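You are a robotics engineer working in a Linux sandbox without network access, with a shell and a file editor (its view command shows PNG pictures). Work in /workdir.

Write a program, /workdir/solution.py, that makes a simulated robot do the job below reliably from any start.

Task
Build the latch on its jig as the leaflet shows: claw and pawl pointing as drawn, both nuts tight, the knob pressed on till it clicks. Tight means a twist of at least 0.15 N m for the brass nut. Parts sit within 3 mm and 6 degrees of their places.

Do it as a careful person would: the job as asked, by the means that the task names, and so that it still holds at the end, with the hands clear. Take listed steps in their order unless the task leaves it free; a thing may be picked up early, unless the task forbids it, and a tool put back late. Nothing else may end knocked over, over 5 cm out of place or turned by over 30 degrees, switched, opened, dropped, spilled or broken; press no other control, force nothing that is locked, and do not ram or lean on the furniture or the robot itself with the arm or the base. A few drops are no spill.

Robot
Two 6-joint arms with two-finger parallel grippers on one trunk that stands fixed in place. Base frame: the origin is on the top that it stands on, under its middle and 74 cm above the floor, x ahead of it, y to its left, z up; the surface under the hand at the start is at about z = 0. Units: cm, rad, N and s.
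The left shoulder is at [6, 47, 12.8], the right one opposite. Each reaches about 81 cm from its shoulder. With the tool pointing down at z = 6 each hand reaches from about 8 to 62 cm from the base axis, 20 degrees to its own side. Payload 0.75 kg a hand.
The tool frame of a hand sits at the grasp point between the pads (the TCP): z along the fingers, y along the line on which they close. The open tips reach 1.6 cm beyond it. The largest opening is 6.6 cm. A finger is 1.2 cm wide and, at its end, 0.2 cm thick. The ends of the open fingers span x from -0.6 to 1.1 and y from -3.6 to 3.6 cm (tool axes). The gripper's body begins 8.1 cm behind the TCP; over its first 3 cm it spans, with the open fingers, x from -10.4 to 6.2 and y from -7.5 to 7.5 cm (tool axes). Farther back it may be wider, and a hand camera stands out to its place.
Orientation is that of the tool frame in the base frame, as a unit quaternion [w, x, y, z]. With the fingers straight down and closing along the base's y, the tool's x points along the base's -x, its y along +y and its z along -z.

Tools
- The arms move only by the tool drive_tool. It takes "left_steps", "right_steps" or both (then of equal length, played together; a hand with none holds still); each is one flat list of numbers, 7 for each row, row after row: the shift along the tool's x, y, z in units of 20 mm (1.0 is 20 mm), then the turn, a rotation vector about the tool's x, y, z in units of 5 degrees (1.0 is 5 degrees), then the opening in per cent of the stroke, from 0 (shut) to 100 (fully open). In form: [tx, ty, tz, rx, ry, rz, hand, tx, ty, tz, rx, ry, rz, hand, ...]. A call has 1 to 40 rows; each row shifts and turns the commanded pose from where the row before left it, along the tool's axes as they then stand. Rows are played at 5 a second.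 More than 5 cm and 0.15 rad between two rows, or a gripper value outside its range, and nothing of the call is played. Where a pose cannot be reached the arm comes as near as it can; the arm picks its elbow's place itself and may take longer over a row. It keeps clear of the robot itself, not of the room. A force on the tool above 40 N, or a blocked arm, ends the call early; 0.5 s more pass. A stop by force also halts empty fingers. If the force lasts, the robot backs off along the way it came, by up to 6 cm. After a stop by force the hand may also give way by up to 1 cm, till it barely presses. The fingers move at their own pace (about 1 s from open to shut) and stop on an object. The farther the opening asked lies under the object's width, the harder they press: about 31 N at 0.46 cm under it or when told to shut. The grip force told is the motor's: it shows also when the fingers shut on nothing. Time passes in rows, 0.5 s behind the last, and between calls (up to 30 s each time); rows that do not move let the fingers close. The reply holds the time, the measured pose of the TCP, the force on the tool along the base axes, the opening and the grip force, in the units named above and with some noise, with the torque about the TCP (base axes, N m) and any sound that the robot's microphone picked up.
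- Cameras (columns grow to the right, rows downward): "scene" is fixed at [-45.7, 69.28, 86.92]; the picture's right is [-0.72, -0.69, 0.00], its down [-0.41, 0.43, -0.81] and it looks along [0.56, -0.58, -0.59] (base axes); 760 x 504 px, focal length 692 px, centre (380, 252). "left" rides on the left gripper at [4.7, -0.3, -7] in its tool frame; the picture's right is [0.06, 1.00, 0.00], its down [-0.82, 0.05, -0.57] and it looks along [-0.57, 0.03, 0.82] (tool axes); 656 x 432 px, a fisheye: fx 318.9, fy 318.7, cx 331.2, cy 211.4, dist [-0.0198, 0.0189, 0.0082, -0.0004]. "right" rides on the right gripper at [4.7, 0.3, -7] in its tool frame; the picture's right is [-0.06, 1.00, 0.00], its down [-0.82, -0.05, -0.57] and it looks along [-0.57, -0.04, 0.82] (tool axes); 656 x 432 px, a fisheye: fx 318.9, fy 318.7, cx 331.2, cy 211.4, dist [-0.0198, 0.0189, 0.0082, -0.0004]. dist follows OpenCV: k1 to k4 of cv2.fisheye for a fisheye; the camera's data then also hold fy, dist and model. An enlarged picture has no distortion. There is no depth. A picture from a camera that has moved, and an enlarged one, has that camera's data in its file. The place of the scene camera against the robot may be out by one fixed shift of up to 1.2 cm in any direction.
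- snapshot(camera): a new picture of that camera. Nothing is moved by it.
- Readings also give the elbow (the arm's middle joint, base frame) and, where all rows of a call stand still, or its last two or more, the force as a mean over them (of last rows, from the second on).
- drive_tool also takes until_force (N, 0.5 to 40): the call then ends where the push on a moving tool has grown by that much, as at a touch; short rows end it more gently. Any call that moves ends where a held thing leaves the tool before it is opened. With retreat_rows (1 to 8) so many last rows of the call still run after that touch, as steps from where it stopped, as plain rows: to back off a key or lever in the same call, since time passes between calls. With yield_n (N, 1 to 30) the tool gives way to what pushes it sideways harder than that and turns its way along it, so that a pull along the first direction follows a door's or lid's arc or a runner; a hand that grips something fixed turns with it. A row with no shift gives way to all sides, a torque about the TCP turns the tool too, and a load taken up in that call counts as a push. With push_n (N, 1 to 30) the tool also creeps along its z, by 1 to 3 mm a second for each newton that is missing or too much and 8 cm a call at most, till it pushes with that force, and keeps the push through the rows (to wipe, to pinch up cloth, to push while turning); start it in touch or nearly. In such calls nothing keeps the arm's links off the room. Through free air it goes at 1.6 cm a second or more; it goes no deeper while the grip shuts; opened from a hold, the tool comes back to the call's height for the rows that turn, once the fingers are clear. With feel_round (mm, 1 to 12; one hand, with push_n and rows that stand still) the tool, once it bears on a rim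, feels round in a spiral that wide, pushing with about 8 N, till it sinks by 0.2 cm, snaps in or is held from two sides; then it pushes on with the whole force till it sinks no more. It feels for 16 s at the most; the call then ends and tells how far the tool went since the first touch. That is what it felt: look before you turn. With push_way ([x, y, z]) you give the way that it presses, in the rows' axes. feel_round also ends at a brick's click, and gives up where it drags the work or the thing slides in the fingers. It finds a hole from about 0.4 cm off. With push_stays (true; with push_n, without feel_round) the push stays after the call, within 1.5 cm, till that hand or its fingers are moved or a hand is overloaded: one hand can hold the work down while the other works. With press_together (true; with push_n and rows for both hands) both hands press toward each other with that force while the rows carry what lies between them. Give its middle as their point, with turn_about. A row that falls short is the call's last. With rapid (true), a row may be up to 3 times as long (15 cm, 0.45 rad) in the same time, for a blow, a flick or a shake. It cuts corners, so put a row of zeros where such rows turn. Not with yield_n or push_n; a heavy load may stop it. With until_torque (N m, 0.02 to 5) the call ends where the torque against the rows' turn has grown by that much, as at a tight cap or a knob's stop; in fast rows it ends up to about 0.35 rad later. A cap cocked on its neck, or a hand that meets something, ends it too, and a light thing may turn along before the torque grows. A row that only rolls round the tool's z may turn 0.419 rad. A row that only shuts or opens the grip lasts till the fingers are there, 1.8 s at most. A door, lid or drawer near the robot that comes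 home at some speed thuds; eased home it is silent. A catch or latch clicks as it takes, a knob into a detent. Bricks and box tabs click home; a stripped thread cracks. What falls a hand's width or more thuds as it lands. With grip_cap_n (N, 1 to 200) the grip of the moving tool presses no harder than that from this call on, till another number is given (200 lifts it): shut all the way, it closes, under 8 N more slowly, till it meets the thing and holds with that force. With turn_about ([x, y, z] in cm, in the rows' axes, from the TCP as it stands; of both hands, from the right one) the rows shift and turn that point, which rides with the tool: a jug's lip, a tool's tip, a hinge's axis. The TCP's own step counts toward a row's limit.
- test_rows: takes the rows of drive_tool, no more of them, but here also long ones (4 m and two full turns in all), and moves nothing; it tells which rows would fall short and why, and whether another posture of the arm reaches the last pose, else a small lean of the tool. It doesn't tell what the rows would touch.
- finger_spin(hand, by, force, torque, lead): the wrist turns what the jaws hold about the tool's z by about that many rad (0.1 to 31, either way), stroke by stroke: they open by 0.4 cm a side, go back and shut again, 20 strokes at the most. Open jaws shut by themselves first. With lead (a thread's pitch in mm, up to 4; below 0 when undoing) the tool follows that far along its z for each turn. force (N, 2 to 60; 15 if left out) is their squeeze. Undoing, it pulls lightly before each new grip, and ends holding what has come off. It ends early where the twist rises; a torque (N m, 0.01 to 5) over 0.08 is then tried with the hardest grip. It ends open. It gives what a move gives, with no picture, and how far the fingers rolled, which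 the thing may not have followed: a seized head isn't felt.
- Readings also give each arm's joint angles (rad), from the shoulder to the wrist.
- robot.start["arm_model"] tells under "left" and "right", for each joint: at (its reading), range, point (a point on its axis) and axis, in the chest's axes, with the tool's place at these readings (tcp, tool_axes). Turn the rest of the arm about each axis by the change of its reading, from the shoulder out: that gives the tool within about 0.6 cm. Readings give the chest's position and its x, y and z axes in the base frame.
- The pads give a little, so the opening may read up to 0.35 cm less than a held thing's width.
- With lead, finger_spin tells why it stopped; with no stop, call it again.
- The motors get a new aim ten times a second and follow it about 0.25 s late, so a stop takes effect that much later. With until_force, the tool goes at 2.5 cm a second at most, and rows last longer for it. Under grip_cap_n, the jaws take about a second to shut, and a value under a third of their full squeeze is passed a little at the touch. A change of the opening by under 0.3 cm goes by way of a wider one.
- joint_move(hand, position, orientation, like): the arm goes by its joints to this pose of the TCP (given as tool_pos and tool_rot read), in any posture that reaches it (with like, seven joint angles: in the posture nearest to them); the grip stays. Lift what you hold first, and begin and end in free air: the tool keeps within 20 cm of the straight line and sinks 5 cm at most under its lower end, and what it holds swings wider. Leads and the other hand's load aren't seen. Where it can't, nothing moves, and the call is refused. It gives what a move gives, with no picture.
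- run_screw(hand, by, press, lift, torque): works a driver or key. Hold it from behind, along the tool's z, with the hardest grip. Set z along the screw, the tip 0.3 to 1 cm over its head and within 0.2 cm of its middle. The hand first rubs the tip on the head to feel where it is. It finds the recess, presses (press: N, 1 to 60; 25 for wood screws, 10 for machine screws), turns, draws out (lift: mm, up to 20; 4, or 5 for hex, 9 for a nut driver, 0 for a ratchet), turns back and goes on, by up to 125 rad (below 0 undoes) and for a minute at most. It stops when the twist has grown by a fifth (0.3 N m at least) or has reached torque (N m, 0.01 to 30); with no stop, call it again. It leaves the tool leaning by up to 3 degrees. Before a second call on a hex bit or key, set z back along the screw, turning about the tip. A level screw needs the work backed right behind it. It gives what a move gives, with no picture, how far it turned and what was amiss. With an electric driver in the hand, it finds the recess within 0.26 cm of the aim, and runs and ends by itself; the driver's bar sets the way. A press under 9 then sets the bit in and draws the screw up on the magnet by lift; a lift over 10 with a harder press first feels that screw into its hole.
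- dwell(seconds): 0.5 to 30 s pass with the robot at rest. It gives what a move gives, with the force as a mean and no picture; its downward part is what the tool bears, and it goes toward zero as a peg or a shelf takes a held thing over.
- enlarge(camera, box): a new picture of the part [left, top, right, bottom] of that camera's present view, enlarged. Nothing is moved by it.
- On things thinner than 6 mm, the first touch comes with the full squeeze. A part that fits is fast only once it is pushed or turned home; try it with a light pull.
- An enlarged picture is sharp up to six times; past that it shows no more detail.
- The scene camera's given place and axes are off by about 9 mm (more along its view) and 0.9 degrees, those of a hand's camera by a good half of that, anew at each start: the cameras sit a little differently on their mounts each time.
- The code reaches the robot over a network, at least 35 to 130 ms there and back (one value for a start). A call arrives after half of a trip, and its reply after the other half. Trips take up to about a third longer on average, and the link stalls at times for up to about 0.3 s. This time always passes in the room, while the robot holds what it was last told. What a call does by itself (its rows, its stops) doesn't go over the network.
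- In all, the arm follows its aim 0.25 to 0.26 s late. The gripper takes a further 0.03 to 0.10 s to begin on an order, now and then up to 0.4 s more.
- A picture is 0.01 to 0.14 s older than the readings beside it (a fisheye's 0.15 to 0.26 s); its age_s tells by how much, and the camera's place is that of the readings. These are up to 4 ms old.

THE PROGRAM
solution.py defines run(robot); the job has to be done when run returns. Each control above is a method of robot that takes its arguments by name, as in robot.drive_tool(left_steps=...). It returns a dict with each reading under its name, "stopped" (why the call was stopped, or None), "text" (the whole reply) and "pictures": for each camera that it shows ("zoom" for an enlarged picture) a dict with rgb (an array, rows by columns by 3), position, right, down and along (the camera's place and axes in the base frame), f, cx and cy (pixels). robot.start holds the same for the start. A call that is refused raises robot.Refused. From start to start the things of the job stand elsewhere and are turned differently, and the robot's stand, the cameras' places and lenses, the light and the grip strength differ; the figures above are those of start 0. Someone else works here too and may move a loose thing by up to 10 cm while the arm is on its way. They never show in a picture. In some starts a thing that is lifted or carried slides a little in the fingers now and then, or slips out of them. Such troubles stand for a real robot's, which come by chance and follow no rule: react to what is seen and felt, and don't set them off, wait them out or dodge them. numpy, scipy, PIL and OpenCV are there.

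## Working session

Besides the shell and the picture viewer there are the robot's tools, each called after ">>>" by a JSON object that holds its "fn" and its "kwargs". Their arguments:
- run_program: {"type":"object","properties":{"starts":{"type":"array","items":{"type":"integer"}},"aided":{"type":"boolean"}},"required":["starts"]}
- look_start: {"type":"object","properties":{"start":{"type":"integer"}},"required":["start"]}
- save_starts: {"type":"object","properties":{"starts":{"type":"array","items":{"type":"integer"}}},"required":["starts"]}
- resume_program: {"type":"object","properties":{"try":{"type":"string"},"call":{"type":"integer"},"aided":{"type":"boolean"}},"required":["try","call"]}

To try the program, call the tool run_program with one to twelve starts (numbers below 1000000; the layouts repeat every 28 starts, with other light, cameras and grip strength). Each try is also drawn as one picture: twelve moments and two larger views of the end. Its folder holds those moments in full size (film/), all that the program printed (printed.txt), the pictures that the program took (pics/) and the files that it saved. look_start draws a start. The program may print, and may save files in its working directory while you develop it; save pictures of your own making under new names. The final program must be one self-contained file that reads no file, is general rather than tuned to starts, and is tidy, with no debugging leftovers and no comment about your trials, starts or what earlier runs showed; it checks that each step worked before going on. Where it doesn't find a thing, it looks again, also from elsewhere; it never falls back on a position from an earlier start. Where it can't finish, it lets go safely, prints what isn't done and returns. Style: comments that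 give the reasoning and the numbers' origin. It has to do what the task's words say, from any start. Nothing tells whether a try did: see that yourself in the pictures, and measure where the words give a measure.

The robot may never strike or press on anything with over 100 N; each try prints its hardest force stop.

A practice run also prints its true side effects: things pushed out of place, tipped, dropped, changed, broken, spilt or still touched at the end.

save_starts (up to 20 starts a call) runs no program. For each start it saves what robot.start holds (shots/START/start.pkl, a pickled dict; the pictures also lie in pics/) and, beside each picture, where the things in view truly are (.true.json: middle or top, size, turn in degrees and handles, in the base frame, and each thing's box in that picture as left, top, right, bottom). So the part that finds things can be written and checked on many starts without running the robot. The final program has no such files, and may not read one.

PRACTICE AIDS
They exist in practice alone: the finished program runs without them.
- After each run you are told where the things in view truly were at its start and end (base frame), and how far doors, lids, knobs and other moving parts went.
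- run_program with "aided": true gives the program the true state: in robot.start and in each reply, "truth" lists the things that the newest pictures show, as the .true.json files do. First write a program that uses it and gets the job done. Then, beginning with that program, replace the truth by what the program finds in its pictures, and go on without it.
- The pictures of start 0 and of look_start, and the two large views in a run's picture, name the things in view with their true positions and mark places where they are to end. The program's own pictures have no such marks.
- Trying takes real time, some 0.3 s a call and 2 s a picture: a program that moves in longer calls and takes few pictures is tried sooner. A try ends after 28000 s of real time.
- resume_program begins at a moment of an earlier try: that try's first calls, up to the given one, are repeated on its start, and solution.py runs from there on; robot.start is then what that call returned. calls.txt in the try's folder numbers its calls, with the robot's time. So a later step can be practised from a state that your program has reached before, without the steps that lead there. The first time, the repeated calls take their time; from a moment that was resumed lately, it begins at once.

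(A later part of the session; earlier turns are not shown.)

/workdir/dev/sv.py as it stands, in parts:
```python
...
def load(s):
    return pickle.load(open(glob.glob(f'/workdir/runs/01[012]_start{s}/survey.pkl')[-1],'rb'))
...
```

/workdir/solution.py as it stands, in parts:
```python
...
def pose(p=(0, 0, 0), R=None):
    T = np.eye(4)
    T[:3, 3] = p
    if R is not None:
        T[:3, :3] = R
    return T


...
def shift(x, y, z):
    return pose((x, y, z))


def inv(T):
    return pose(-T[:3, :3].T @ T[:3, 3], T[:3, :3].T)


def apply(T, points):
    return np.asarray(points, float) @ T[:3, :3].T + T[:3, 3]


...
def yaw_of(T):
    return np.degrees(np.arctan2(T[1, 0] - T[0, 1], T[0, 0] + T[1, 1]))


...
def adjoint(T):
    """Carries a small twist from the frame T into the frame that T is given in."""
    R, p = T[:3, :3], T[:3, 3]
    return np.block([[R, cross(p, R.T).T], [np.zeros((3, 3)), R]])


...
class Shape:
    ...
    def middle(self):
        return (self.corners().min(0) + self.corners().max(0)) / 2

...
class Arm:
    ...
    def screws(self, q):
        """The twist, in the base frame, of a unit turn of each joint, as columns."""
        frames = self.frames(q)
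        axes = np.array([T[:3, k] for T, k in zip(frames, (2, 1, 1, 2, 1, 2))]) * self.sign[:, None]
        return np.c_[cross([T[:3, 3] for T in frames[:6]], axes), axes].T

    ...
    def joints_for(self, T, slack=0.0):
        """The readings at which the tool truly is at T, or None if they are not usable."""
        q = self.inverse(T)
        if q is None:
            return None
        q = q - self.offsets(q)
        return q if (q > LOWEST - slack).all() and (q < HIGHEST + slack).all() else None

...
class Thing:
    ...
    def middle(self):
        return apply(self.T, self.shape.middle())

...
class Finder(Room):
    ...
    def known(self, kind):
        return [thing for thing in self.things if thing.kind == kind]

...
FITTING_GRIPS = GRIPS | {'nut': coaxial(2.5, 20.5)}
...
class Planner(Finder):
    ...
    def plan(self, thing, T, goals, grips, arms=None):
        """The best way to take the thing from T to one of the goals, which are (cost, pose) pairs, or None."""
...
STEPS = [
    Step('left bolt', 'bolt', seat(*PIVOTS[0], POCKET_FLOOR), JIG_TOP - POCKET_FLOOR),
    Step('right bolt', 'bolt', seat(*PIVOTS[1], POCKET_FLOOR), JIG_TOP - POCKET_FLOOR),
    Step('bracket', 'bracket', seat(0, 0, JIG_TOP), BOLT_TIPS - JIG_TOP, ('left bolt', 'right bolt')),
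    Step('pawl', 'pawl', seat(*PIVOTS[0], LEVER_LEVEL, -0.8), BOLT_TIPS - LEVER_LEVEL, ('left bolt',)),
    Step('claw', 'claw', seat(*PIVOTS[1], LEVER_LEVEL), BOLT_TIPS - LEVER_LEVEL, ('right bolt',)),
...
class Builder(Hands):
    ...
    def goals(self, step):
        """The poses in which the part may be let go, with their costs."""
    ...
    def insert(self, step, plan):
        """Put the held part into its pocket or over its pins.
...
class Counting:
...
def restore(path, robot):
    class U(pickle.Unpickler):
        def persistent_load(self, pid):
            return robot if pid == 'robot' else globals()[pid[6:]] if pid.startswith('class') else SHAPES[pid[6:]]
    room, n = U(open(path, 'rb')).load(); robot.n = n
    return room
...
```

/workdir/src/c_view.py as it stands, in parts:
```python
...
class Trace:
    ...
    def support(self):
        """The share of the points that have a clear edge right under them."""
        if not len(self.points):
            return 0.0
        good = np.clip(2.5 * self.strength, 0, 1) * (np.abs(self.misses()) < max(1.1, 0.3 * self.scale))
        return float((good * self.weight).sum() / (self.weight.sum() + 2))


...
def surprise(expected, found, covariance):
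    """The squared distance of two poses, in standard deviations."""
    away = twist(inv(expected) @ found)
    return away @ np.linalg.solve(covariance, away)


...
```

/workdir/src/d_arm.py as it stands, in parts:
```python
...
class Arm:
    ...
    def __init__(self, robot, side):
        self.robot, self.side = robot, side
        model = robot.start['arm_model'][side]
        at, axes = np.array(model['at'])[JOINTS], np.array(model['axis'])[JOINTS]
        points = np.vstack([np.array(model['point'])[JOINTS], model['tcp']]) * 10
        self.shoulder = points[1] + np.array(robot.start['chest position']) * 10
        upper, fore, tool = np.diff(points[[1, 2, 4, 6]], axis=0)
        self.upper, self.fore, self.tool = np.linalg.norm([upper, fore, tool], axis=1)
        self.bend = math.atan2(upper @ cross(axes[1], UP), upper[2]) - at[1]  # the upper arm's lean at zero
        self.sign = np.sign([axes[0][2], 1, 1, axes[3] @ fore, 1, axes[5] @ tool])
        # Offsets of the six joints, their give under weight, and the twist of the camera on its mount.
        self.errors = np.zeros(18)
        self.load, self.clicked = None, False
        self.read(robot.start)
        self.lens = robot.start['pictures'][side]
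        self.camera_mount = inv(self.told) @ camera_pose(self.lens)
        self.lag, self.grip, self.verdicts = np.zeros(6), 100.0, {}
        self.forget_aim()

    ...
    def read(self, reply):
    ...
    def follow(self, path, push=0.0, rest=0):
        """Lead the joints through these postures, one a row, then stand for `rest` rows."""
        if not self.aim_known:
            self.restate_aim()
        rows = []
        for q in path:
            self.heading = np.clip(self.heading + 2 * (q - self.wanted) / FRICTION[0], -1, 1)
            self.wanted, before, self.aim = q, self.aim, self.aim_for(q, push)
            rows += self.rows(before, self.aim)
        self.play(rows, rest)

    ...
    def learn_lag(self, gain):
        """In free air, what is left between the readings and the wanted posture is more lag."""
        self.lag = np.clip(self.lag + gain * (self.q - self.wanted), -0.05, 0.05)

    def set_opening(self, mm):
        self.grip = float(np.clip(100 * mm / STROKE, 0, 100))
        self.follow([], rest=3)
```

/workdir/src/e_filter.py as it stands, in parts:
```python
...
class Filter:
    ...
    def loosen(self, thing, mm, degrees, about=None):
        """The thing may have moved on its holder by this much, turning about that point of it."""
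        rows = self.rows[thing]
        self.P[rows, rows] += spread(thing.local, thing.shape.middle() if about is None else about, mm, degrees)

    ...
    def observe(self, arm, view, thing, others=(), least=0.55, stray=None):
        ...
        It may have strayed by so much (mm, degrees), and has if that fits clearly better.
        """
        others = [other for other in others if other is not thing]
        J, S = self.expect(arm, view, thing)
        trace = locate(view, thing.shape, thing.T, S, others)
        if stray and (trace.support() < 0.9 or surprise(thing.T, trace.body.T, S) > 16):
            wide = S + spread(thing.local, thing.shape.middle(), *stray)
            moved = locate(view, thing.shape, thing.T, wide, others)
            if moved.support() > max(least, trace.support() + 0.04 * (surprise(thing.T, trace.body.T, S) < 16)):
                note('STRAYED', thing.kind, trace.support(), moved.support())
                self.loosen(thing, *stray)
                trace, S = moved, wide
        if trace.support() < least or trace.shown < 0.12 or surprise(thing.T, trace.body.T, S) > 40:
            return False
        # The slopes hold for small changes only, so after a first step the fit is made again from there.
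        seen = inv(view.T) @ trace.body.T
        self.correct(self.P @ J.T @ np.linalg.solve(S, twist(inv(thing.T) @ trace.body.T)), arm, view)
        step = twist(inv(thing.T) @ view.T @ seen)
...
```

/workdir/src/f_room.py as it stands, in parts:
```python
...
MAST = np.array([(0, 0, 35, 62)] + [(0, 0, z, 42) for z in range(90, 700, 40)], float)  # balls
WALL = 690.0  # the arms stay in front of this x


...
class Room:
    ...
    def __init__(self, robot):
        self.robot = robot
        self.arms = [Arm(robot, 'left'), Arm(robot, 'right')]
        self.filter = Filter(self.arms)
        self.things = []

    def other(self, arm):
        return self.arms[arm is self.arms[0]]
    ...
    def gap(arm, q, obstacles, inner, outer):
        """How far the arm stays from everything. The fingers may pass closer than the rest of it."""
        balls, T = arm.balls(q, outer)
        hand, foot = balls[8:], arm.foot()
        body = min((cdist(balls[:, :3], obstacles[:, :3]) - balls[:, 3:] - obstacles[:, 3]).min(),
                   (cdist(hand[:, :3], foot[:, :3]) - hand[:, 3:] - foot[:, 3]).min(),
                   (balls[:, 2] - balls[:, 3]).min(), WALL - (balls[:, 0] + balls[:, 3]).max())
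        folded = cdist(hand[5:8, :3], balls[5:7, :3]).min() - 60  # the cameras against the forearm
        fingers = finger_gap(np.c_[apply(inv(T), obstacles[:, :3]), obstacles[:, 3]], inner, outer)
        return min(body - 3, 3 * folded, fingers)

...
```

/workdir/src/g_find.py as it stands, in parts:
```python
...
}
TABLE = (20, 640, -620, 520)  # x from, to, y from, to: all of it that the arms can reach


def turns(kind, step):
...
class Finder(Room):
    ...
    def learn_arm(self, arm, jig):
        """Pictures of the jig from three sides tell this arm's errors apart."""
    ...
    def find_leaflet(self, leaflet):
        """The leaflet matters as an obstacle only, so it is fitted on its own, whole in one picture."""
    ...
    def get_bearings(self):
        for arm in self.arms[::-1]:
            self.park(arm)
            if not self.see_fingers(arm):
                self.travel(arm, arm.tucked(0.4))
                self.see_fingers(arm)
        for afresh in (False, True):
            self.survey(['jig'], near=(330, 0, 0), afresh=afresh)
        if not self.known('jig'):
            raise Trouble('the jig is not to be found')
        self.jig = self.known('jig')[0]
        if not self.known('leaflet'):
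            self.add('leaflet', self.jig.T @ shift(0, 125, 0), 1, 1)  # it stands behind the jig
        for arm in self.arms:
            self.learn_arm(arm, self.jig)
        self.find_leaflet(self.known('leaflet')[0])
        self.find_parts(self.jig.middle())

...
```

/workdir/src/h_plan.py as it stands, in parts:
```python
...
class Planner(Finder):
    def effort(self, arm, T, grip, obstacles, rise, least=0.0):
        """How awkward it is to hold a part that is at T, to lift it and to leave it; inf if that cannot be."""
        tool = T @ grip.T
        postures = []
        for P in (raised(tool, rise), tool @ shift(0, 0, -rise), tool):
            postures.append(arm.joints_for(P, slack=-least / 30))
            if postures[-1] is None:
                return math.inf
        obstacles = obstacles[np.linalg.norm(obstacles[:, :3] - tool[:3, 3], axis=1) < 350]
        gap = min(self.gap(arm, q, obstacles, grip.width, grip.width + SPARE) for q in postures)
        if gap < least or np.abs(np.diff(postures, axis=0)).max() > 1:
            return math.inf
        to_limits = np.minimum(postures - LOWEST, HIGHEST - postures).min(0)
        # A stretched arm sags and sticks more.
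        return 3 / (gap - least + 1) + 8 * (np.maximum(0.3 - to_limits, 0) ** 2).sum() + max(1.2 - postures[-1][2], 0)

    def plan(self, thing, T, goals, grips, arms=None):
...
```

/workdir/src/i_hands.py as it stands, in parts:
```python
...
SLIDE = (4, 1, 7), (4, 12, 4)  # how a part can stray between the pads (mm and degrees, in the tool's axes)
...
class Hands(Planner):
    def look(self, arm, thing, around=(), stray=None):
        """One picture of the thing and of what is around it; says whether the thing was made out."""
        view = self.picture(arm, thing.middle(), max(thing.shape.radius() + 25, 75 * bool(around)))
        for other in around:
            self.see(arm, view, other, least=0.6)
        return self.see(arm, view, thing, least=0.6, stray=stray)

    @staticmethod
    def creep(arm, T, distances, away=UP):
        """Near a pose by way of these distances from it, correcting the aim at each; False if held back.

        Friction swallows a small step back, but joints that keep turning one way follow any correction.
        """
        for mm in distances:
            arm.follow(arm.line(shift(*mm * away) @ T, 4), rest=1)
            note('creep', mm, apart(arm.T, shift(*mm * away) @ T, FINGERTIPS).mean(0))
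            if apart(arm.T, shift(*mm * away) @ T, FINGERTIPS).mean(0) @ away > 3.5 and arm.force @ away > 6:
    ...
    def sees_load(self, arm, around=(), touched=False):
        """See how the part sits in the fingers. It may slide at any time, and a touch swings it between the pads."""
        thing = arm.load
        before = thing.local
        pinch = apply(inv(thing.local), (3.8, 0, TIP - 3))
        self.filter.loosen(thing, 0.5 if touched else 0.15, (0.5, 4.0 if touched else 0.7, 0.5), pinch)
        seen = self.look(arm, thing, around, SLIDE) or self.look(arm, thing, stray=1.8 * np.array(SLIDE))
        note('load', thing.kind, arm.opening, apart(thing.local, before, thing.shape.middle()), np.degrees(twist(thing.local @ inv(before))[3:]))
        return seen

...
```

```bash
cd /workdir; sed -n '/PLAN right bolt/,$p' runs/021_start4/log.txt | grep -v "jig ok" | cut -c1-170 | head -120
```

```text
  261 PLAN right bolt left 2.09 0.44 0.10
  279   v37 l bolt ok sup 0.93 shown 1.00 sur 1 [-0.25 -2.18  0.54] [ 0.19 -0.19 -0.33] post 0.94 | true [-1.1  6.3 -0.5] yaw -1 tilt 0
  279 refound 1.64
  282 creep 28 [ 0.93 -0.65  0.54]
  283 creep 20 [ 0.26 -0.64  0.36]
  283   v38 l bolt ok sup 0.92 shown 1.00 sur 0 [-0.17  0.03 -0.19] [-0.06  0.06 -0.1 ] post 0.92 | true [-1.1  6.3 -0.5] yaw -1 tilt 0
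  284 creep 13 [-0.12 -0.48 -0.03]
  286 creep 8 [-0.63  1.47 -1.73]
  287 creep 4 [ 0.17 -0.16  0.8 ]
  290 grip bolt 9.50 10.80 [ 0.59 -0.06  0.11  0.   -0.   -0.  ]
  292   v39 l bolt ok sup 0.93 shown 0.61 sur 0 [-0.14  0.39 -0.03] [-0.68  0.52 -0.71] post 0.91 | true [-1.2  5.6  0.1] yaw -0 tilt 0
  292 load bolt 9.50 [-0.04 -0.41  0.  ] [-0.72 -0.67  0.49]
  296   v40 l bolt ok sup 0.86 shown 0.62 sur 1 [-0.23  0.09 -0.42] [-0.02  0.18 -0.6 ] post 0.87 | true [-1.2  4.2 -1. ] yaw -11 tilt 1
  296 load bolt 9.60 [-0.16 -0.11  0.12] [-0.3  -0.17  0.51]
  299 creep 9.50 [-0.57  2.26 -7.11]
  300 creep 7 [ 0.28  0.35 -6.49]
  300   v41 l bolt ok sup 0.87 shown 0.64 sur 1 [ 0.13  0.08 -0.23] [ 0.05  0.27 -0.12] post 0.85 | true [-0.8  3.9 -1.1] yaw -11 tilt 1
  300 load bolt 9.60 [ 0.08 -0.07  0.13] [-0.03 -0.28  0.12]
  302 creep 5 [1.3  0.48 1.48]
  302 miss [1.41]
  303 creep 3.50 [0.06 0.71 1.77]
  303 miss [0.71]
  304 creep 2.50 [ 0.19 -0.74  3.31]
  304 miss [0.86]
  305 creep 1.50 [-0.25 -0.5   3.59]
  305 miss [0.59]
  307 creep 9.50 [-1.42 -0.62  1.9 ]
  308 creep 7 [-1.3  -0.48 -0.12]
  308   v42 l bolt ok sup 0.89 shown 0.60 sur 1 [-0.2  -0.05  0.04] [-0.06 -0.04 -0.03] post 0.87 | true [-0.9  3.9 -0.8] yaw -10 tilt 1
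  308 load bolt 9.60 [-0.11  0.1  -0.08] [-0.04  0.04  0.02]
  310 creep 5 [-1.11 -1.01 -4.24]
  310 miss [1.5]
  311 creep 3.50 [-1.12 -0.58 -2.96]
  311 miss [1.26]
  312 creep 2.50 [-1.12 -0.48 -1.96]
  312 miss [1.22]
  313 creep 1.50 [-1.02 -0.48 -0.96]
  313 miss [1.13]
  315 creep 9.50 [ 0.64  0.12 -1.1 ]
  316 creep 7 [0.28 1.11 1.44]
  316   v43 l bolt ok sup 0.83 shown 0.61 sur 0 [-0.01 -0.04  0.  ] [ 0.03  0.35 -0.1 ] post 0.84 | true [-1.7  3.9 -1.2] yaw -10 tilt 1
  316 load bolt 9.60 [ 0.02  0.02 -0.01] [-0.09 -0.34  0.07]
  318 creep 5 [ 1.32 -0.03  1.62]
  318 miss [1.31]
  319 creep 3.50 [ 1.4   1.96 -0.04]
  319 miss [2.41]
  320 creep 2.50 [1.4  1.75 1.26]
  320 miss [2.24]
  321 creep 1.50 [ 0.61 -0.43  2.7 ]
  321 miss [0.81]
  323 creep 9.50 [-0.05 -1.37  3.12]
  324 creep 7 [-0.31  0.13  1.14]
  324   v44 l bolt ok sup 0.86 shown 0.62 sur 1 [ 0.03 -0.08  0.17] [ 0.19 -0.32  0.08] post 0.83 | true [-1.1  4.  -1. ] yaw -10 tilt 2
  324 load bolt 9.60 [ 0.03  0.06 -0.02] [0.25 0.25 0.01]
  326 creep 5 [-0.64 -1.94  2.87]
  326 miss [2.08]
  327 creep 3.50 [-0.81 -0.93 -0.13]
  327 miss [1.26]
  328 creep 2.50 [-0.22  0.68 -1.76]
  328 miss [0.73]
  329 down 8.41 [-0.15  0.18 -0.27] [-5.2  9.   5.3]
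  330 down 6.41 [-0.15  0.18  1.73] [-4.5  6.6  6. ]
  332 down 3.91 [-0.21 -0.01  4.14] [-2.7  1.9  9.9]
  333   v45 l bolt ok sup 0.86 shown 0.64 sur 2 [0.56 0.06 0.05] [-0.48 -1.7  -0.5 ] post 0.84 | true [-1.8  3.8 -0.7] yaw -9 tilt 1
  333 load bolt 9.60 [ 0.44 -0.17  0.23] [-0.21  1.75  0.42]
  333 heights [9.24]
  337 creep 9.50 [ 0.07  1.5  -6.94]
  338 creep 7 [ 0.31  1.06 -4.41]
  338 STRAYED bolt 0.79 0.85
  338   v46 l bolt ok sup 0.85 shown 0.63 sur 0 [ 0.31 -0.42  0.07] [ 0.3  -0.27 -0.43] post 0.82 | true [-2.1  4.3 -0.5] yaw -10 tilt 2
  338 load bolt 9.60 [0.4  0.34 0.05] [0.19 0.2  0.51]
  340 creep 5 [ 0.79  0.28 -0.54]
  340 miss [0.85]
  341 creep 3.50 [ 0.98 -0.24 -0.28]
  341 miss [1.06]
  342 creep 2.50 [0.64 0.07 0.62]
  342 miss [0.65]
  343 down 8.41 [0.84 0.53 1.51] [-1.2  1.4 -1.8]
  344 down 6.41 [0.52 0.19 1.7 ] [-1.9  4.5  1.3]
  346 down 3.91 [0.56 0.02 4.09] [ 1.1 -4.3  6.9]
  347 STRAYED bolt 0.81 0.89
  347   v47 l bolt ok sup 0.89 shown 0.59 sur 2 [-1.55 -0.16 -0.04] [-1.56  3.46 -3.88] post 0.89 | true [-0.8  4.  -0.4] yaw -5 tilt 1
  347 load bolt 9.60 [-1.4   0.49 -0.47] [-3.42 -3.03  2.93]
  347 heights [10.95]
  350 creep 9.50 [-0.69  0.03  1.02]
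  351 creep 7 [-0.68 -0.47 -3.86]
  351   v48 l bolt ok sup 0.88 shown 0.59 sur 1 [ 0.21  0.07 -0.09] [-0.04  0.19 -0.29] post 0.87 | true [-0.6  4.7 -1.2] yaw -5 tilt 4
  351 load bolt 9.60 [ 0.13 -0.09  0.07] [-0.16 -0.18  0.25]
  353 creep 5 [-0.9  -0.57 -2.49]
  353 miss [1.08]
  354 creep 3.50 [-0.93 -0.47 -1.1 ]
  354 miss [1.07]
  355 creep 2.50 [0.15 0.78 1.03]
  355 miss [0.85]
  356 down 8.41 [ 0.2   0.1  -0.02] [ 3.4 -8.   2.7]
  358 down 6.41 [ 0.51 -0.55  1.99] [ 1.8 -4.6  2.1]
  359 down 3.91 [ 0.82 -1.    4.38] [ 3.1 -8.8  7.2]
  360   v49 l bolt ok sup 0.91 shown 0.59 sur 0 [ 0.1  -0.06 -0.33] [-0.04  0.07 -0.19] post 0.89 | true [-0.6  4.9 -1.2] yaw -5 tilt 4
  360 load bolt 9.60 [0.03 0.05 0.24] [-0.11 -0.06  0.16]
  360 heights [8.76]
  363 creep 9.50 [-0.38 -0.72  5.71]
  364 creep 7 [ 0.05 -0.96  5.52]
  364   v50 l bolt ok sup 0.88 shown 0.59 sur 1 [-0.12 -0.   -0.1 ] [-0.09 -0.48 -0.28] post 0.90 | true [-0.1  4.8 -0.3] yaw -5 tilt 4
  364 load bolt 9.60 [-0.11  0.02  0.02] [-0.11  0.48  0.23]
  366 creep 5 [ 0.83  0.92 -0.48]
  366 miss [1.24]
  367 creep 3.50 [0.94 0.5  0.94]
  367 miss [1.02]
  368 creep 2.50 [ 1.14  0.26 -0.56]
  368 miss [1.13]
  369 down 8.41 [ 1.33  0.16 -0.48] [ 1.8 -6.   4.9]
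  371 down 6.41 [ 1.55 -0.72  1.61] [ 3.8 -8.4  8.2]
  372 down 3.91 [ 1.65 -0.95  4.13] [ 1.9 -8.3  9.9]
  373   v51 l bolt ok sup 0.87 shown 0.59 sur 0 [ 0.14 -0.09  0.12] [-0.27 -0.34 -0.08] post 0.85 | true [-0.9  4.3 -0.5] yaw -4 tilt 4
  373 load bolt 9.60 [ 0.15  0.07 -0.  ] [-0.21  0.37 -0.02]
  373 heights [10.07]
  377 creep 9.50 [-0.32 -0.41  1.03]
  378 creep 7 [-0.33 -0.38  2.63]
  378   v52 l bolt ok sup 0.88 shown 0.60 sur 0 [-0.   -0.11  0.06] [-0.   -0.05  0.13] post 0.87 | true [-0.6  4.2 -0.4] yaw -4 tilt 4
  378 load bolt 9.60 [ 0.01  0.09 -0.01] [ 0.06  0.04 -0.12]
```

View /workdir/runs/021_start20/film.png

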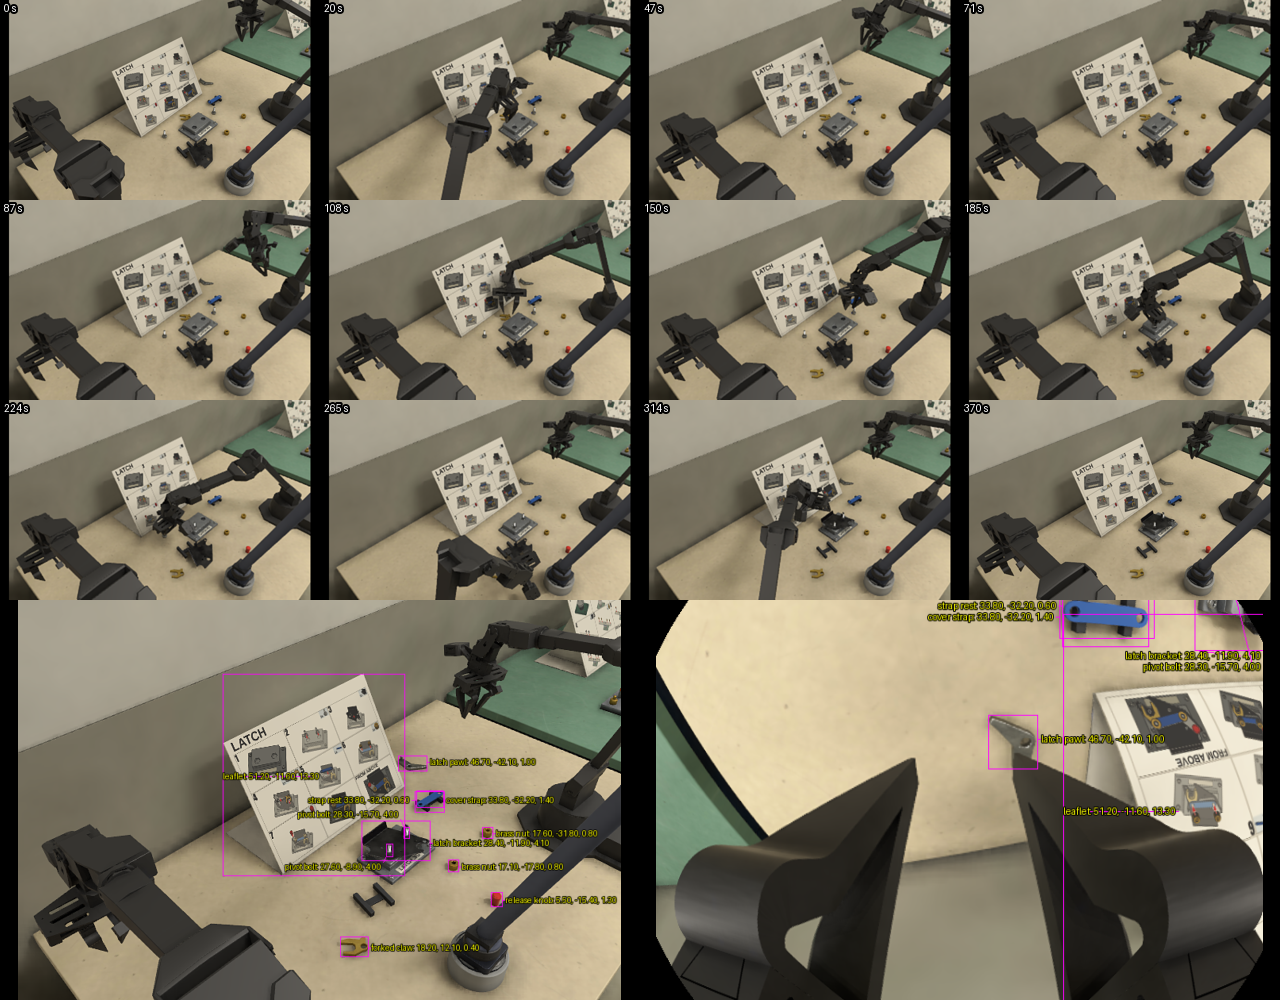

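```bash
cd /workdir; cat dev/mv.py; python3 dev/mv.py 021_start4 450 4 39 40 44 47; sed -n '/PLAN pawl/,$p' runs/021_start20/log.txt | sed -n 2p | cut -c200-700; tail -30 runs/021_start20/calls.txt | tr '\n' ';'
```

```text
import sys,glob,cv2; sys.path.insert(0,'/workdir/dev'); from u import mont
# mv.py run-folder size cols numbers...
d=sys.argv[1]; size=int(sys.argv[2]); cols=int(sys.argv[3]); ims=[]
ns=[]
for a in sys.argv[4:]:
    if '-' in a: x,y=map(int,a.split('-')); ns+=range(x,y+1)
    else: ns.append(int(a))
for n in ns:
    im=cv2.imread(f'/workdir/runs/{d}/v%03d.jpg'%n)
    if im is None: continue
    im=im[...,::-1].copy(); k=size/max(im.shape[:2]); im=cv2.resize(im,None,fx=k,fy=k,interpolation=cv2.INTER_AREA if k<1 else cv2.INTER_CUBIC); cv2.putText(im,str(n),(5,22),0,.7,(255,255,0),2); ims.append(im)
mont(ims,'/workdir/view/a.png',cols,gamma=.8)
joints allow a turn about the tool's z of: [2.793, -3.142] / stops so far: 1, the hardest at 40 N / stopped in row 3 (right hand): the force on the tool passed its limit at 40 N (the readings are from after the stop); the commanded pose is now the measured one
162 317.0 s enlarge;163 328.3 s drive_tool;164 329.5 s drive_tool;165 334.4 s drive_tool;166 335.8 s drive_tool;167 336.6 s joint_move;168 338.6 s drive_tool;169 339.5 s joint_move;170 341.1 s drive_tool;171 342.0 s joint_move;172 343.5 s drive_tool;173 344.4 s joint_move;174 345.8 s drive_tool;175 346.8 s joint_move;176 348.8 s drive_tool;177 350.0 s drive_tool;178 350.1 s enlarge;179 353.6 s drive_tool;180 354.6 s drive_tool;181 355.5 s joint_move;182 357.2 s drive_tool;183 358.1 s joint_move;184 359.4 s drive_tool;185 360.3 s joint_move;186 361.6 s drive_tool;187 363.0 s drive_tool;188 364.2 s drive_tool;189 365.1 s joint_move;190 366.3 s drive_tool;191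 370.4 s drive_tool;
```

```bash
cd /workdir; cat > dev/q1.py <<'E'
import sys; sys.path.insert(0,'/workdir/runs/021_start20')
import solution as S, numpy as np, json, pickle
from solution import *
class R:
    Refused=Exception
    start=pickle.load(open('/workdir/shots/0/start.pkl','rb'))
    def test_rows(self,**k): return {'text':'','stopped':None}
b=restore('/workdir/runs/021_start20/cp_bracket.pkl',Counting(R()))
for t in b.things: print(t.kind, t.middle(), '%.1f'%yaw_of(t.T))
pawl=b.known('pawl')[0]
p=b.plan(pawl,pawl.T,b.goals(STEPS[3]),FITTING_GRIPS['pawl'])
arm=p.arm
for back in (45,28,0):
    q=arm.joints_for(pawl.T@p.grip.T@shift(0,0,-back))
    balls,T=arm.balls(q,32)
    lf=b.known('leaflet')[0]; dots=apply(lf.T,lf.dots)
    print(back,q,T[:3,3],T[:3,2],T[:3,0], (cdist(balls[:,:3],dots).min(1)-balls[:,3]).round(0))
    J=arm.screws(q); print(np.linalg.svd(adjoint(inv(pose(T[:3,3])))@J*np.array([1e-3]*3+[1]*3)[:,None])[1])
E
python3 dev/q1.py; ls shots | tr '\n' ' '; python3 -c "
import json,glob
for f in glob.glob('/workdir/shots/20/**/*scene*.true.json',recursive=True):
    for t in json.load(open(f)): print(t)
" | cut -c1-200; grep -n "leaflet" runs/021_start20/log.txt | head
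```

```text
jig [ 279.4  -119.82   15.12] -90.0
leaflet [ 494.58 -113.93  134.47] -88.4
bracket [ 282.9  -116.26   40.47] -89.4
bracket rest [228.54  14.16   6.  ] 78.1
claw [180.6  124.79   4.2 ] 135.1
bolt [275.75 -85.71  40.14] -89.7
nut [ 174.54 -315.11    7.95] -0.0
nut [ 169.96 -174.71    7.95] -0.0
strap [ 337.33 -316.11    9.82] 85.0
strap rest [ 337.03 -316.64    6.  ] 85.0
pawl [ 466.68 -417.47   10.1 ] -135.4
knob [  54.09 -150.4    13.  ] -0.0
bolt [ 282.71 -153.58   39.77] -29.7
45 [0.12 0.64 1.23 0.   1.6  0.15] [ 503.67 -409.52   58.5 ] [-0.33  0.06 -0.94] [-0.93  0.15  0.34] [342. 320. 297. 276. 211. 150.  96.  65.  18. 108.  55.  51.  55.  69.  93. 105.  36.  91.]
[1.79 1.44 1.03 0.37 0.35 0.12]
28 [0.13 0.64 1.29 0.   1.55 0.15] [ 497.97 -408.56   42.5 ] [-0.33  0.06 -0.94] [-0.93  0.15  0.34] [342. 320. 297. 276. 210. 148.  94.  62.  18. 107.  54.  50.  53.  68.  93. 106.  36.  91.]
[1.8  1.45 1.01 0.36 0.35 0.13]
0 [0.13 0.64 1.38 0.01 1.46 0.15] [ 488.57 -406.99   16.15] [-0.34  0.06 -0.94] [-0.93  0.15  0.34] [341. 319. 295. 274. 207. 145.  91.  59.  21. 106.  54.  49.  51.  64.  94. 108.  37.  89.]
[1.8  1.46 0.98 0.35 0.34 0.13]
0 1 10 11 12 13 14 15 16 17 18 19 2 20 21 22 23 24 25 26 27 3 4 5 6 7 8 9 time_s
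things
```

View /workdir/view/a.png

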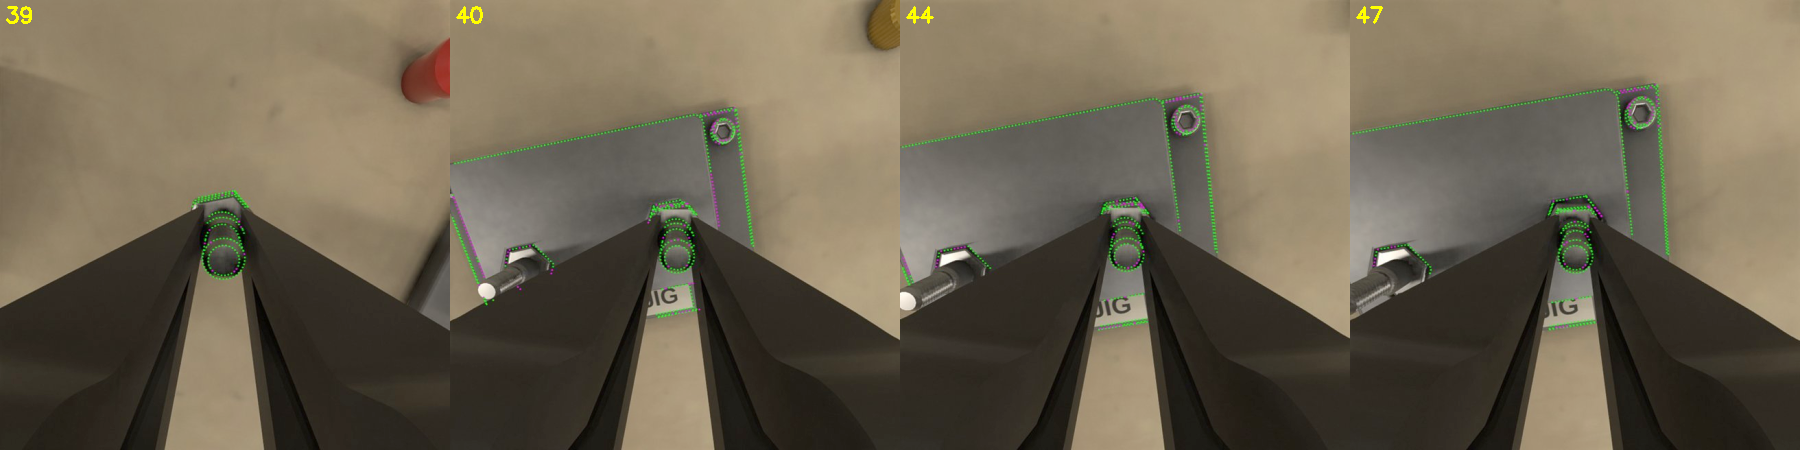

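```bash
cd /workdir; cat > dev/q2.py <<'E'
import pickle, numpy as np, json, glob, cv2
for s in range(28):
    st=pickle.load(open(f'/workdir/shots/{s}/start.pkl','rb'))
    p=st['pictures']['scene']; rgb=p['rgb'].astype(float)
    tj=json.load(open(glob.glob(f'/workdir/shots/{s}/**/*scene*.true.json',recursive=True)[0]))
    th={t['name']:t for t in tj['things']}
    jig=[t for n,t in th.items() if 'jig' in n]; lf=th.get('leaflet')
    # rectify
    xs=np.arange(40,95,.25); ys=np.arange(-60,70,.25)
    X,Y=np.meshgrid(xs,ys); P=np.stack([X,Y,0*X],-1)-p['position']
    z=P@p['along']; u=p['cx']+p['f']*(P@p['right'])/z; v=p['cy']+p['f']*(P@p['down'])/z
    im=cv2.remap(p['rgb'],u.astype('f'),v.astype('f'),1)
    cv2.putText(im,str(s),(3,20),0,.7,(255,0,0),2)
    for x in (60,70,80): im[::6,int((x-40)*4)]=(0,0,255)
    np.save(f'/tmp/r{s}.npy',im)
    print(s, jig[0]['centre'] if jig else None, jig[0].get('yaw') if jig else None, lf and lf['centre'], lf and lf.get('yaw'), np.round(p['position'],1))
ims=[np.load(f'/tmp/r{s}.npy') for s in range(28)]
cv2.imwrite('/workdir/view/a.png',np.vstack([np.hstack(ims[i:i+7]) for i in (0,7,14,21)])[::2,:,::-1])
E
python3 dev/q2.py
```

```text
0 None None [61.7, -8.9, 13.3] -90.0 [-45.7  69.3  86.9]
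1 None None [61.0, -4.9, 13.3] -91.0 [-13.    3.6 136.3]
2 None None [59.6, 6.8, 13.3] -90.0 [ 9.2 78.1 62.8]
3 None None [57.1, -9.4, 13.3] -88.0 [  7.1 -11.8  98.8]
4 None None [62.4, -2.0, 13.3] -90.0 [-20.3  35.9  91. ]
5 None None [61.5, 4.3, 13.3] -93.0 [ -2.6 -19.9 128.2]
6 None None [47.4, -7.0, 13.3] -90.0 [-25.6  67.5  80.7]
7 None None [61.1, -7.4, 13.3] -86.0 [-15.2  48.9  62.4]
8 None None [53.1, 3.7, 13.3] -93.0 [ -0.7  -6.7 109.2]
9 None None [52.5, 4.7, 13.3] -90.0 [ -7.7 -41.7  82.6]
10 None None [54.9, -15.3, 13.3] -87.0 [-43.3  44.9  99.1]
11 None None [56.2, -3.1, 13.3] -91.0 [-32.  103.5 133.8]
12 None None [57.4, -16.5, 13.3] -91.0 [-11.3  63.8  79.4]
13 None None [61.0, 7.4, 13.3] -90.0 [-29.2 -72.7 105.2]
14 None None [57.4, 3.0, 13.3] -90.0 [-27.5 -59.4  63.4]
15 None None [55.1, -8.0, 13.3] -89.0 [-25.9 -63.1 114.3]
16 None None [56.7, 2.6, 13.3] -88.0 [-27.4  51.1  58.7]
17 None None [57.4, 1.5, 13.3] -89.0 [-35.9 -51.3  65.4]
18 None None [57.4, -2.0, 13.3] -90.0 [  3.  -82.5  66.4]
19 None None [56.6, 6.1, 13.3] -92.0 [  2.9  14.8 100. ]
20 None None [51.2, -11.6, 13.3] -89.0 [-23.   59.8  85.3]
21 None None [53.3, -13.9, 13.3] -92.0 [-19.   50.9  91.8]
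22 None None [60.3, 5.2, 13.3] -86.0 [ 16.4 -71.2  61. ]
23 None None [56.9, -7.2, 13.3] -91.0 [-15.1  41.4  82.7]
24 None None [61.5, 6.7, 13.3] -92.0 [-3.2 95.7 84.5]
25 None None [62.4, -7.0, 13.3] -90.0 [ -8.5 -21.8  98.9]
26 None None [51.8, -2.1, 13.3] -89.0 [-28.2  50.9  78.1]
27 None None [62.7, -9.3, 13.3] -90.0 [-11.8 -83.4  64.9]
```

View /workdir/view/a.png

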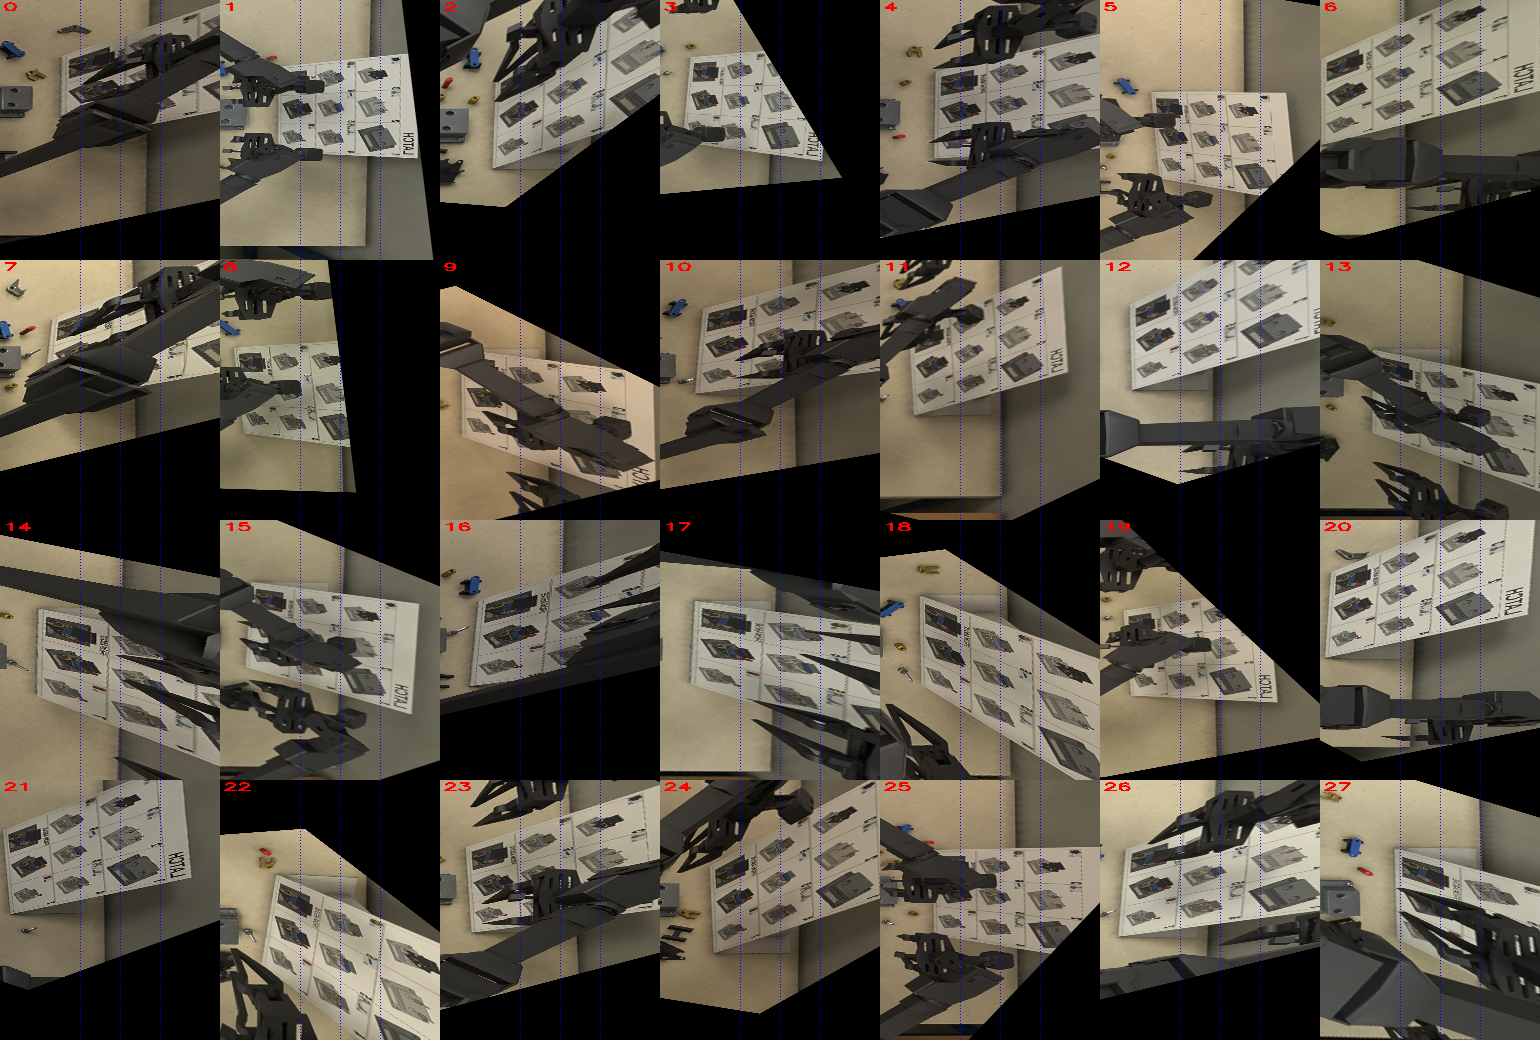

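```bash
cd /workdir; cp -r src old/src_2030; python3 - <<'E'
import re
def sub(path, old, new, count=1):
    s=open(path).read(); assert old in s, (path, old); open(path,'w').write(s.replace(old,new,count))

# --- wall
sub('src/f_room.py', "WALL = 690.0  # the arms stay in front of this x\n", "")
sub('src/f_room.py', "        self.things = []\n", "        self.things = []\n        self.wall = 590.0  # the arms stay in front of this x, till the leaflet shows where the wall is\n")
sub('src/f_room.py', """    @staticmethod
    def gap(arm, q, obstacles, inner, outer):""", """    def gap(self, arm, q, obstacles, inner, outer):""")
sub('src/f_room.py', "WALL - (balls", "self.wall - (balls")
sub('src/g_find.py', """        for arm in self.arms:
            self.learn_arm(arm, self.jig)
        self.find_leaflet(self.known('leaflet')[0])
""", """        (leaflet,) = self.known('leaflet')
        self.wall = leaflet.T[0, 3] + BEHIND_LEAFLET
        for arm in self.arms:
            self.learn_arm(arm, self.jig)
        self.find_leaflet(leaflet)
        self.wall = leaflet.T[0, 3] + BEHIND_LEAFLET
""")
sub('src/g_find.py', "all of it that the arms can reach\n", "all of it that the arms can reach\nBEHIND_LEAFLET = 200.0  # the leaflet's stand takes up this much of the table, from its foot to the wall\n")

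# --- stray test
sub('src/e_filter.py', """            if moved.support() > max(least, trace.support() + 0.04 * (surprise(thing.T, trace.body.T, S) < 16)):
""", """            better = moved.support() > trace.support() + 0.04 and surprise(thing.T, moved.body.T, S) > 6
            if moved.support() > least and (better or surprise(thing.T, trace.body.T, S) > 16):
""")

# --- lag learning
sub('src/d_arm.py', """        rows = []
        for q in path:
            self.heading""", """        rows, self.set_out = [], (self.q, self.wanted)
        for q in path:
            self.heading""")
sub('src/d_arm.py', """        \"\"\"In free air, what is left between the readings and the wanted posture is more lag.\"\"\"
        self.lag = np.clip(self.lag + gain * (self.q - self.wanted), -0.05, 0.05)
""", """        \"\"\"In free air, what is left between the readings and the wanted posture is more lag.

        A joint that stands still while its aim comes up from behind tells nothing of that.
        \"\"\"
        error, went, asked = self.q - self.wanted, self.q - self.set_out[0], self.wanted - self.set_out[1]
        waiting = (np.abs(went) < 0.3 * np.abs(asked)) & (error * asked > 0) & (np.abs(asked) > 0.001)
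        self.lag = np.clip(self.lag + gain * error * ~waiting, -0.05, 0.05)
""")
sub('src/d_arm.py', "self.lag, self.grip, self.verdicts = np.zeros(6), 100.0, {}", "self.lag, self.grip, self.verdicts, self.set_out = np.zeros(6), 100.0, {}, (self.q, self.q)\n        self.setbacks = []  # postures in which something went wrong")

# --- setbacks
sub('src/h_plan.py', """        # A stretched arm sags and sticks more.
        return 3 / (gap - least + 1) + 8 * (np.maximum(0.3 - to_limits, 0) ** 2).sum() + max(1.2 - postures[-1][2], 0)
""", """        stretch = max(1.2 - postures[-1][2], 0)  # a stretched arm sags and sticks more
        setbacks = sum(2 * math.exp(-(np.linalg.norm(postures[-1] - q) / 0.4) ** 2) for q in arm.setbacks)
        return 3 / (gap - least + 1) + 8 * (np.maximum(0.3 - to_limits, 0) ** 2).sum() + stretch + setbacks
""")

# --- bolt rolls in the fingers
sub('src/i_hands.py', """        seen = self.look(arm, thing, around, SLIDE)""", """        if thing.kind == 'bolt':  # its shank is round, so it rolls between the pads
            self.filter.loosen(thing, 0, (0, 0, 6), axes=np.eye(3))
        seen = self.look(arm, thing, around, SLIDE)""")
E
sed -n 1,60p src/a_geom.py; grep -n "def spread" -A12 src/*.py
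```

```text
import contextlib
import itertools
import math
from typing import NamedTuple

import cv2
import numpy as np
from scipy.linalg import block_diag
from scipy.spatial.distance import cdist
from scipy.spatial.transform import Rotation


# ----------------------------------------------------------------------------------------------
# Poses. Lengths are in mm, poses are 4 x 4 matrices, and angles are in degrees unless noted.
# ----------------------------------------------------------------------------------------------
UP = np.array([0.0, 0.0, 1.0])


def pose(p=(0, 0, 0), R=None):
    T = np.eye(4)
    T[:3, 3] = p
    if R is not None:
        T[:3, :3] = R
    return T


def turn(axis, degrees):
    i, j = {'x': (1, 2), 'y': (2, 0), 'z': (0, 1)}[axis]
    T = np.eye(4)
    T[i, i] = T[j, j] = math.cos(math.radians(degrees))
    T[j, i] = math.sin(math.radians(degrees))
    T[i, j] = -T[j, i]
    return T


def shift(x, y, z):
    return pose((x, y, z))


def inv(T):
    return pose(-T[:3, :3].T @ T[:3, 3], T[:3, :3].T)


def apply(T, points):
    return np.asarray(points, float) @ T[:3, :3].T + T[:3, 3]


def twist(T):
    """The shift (mm) and the rotation vector (rad) of a pose."""
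    return np.r_[T[:3, 3], Rotation.from_matrix(T[:3, :3]).as_rotvec()]


def untwist(v):
    return pose(v[:3], Rotation.from_rotvec(v[3:]).as_matrix())


def blend(A, B, mm, degrees=3.0):
    """Poses on the straight way from A (left out) to B, in steps of at most that size."""
    way = twist(inv(A) @ B)
    count = max(math.ceil(np.linalg.norm(way[:3]) / mm), math.ceil(np.degrees(np.linalg.norm(way[3:])) / degrees), 1)
src/c_view.py:272:def spread(T, about, mm, degrees, axes=None):
src/c_view.py-273-    """The covariance of a pose's twist, for errors of a point of the body along the base's or other axes."""
src/c_view.py-274-    sigma = np.r_[np.broadcast_to(mm, 3), np.radians(np.broadcast_to(degrees, 3))]
src/c_view.py-275-    carry = adjoint(inv(T) @ pose(apply(T, about), axes))
src/c_view.py-276-    return carry @ np.diag(sigma ** 2) @ carry.T
```

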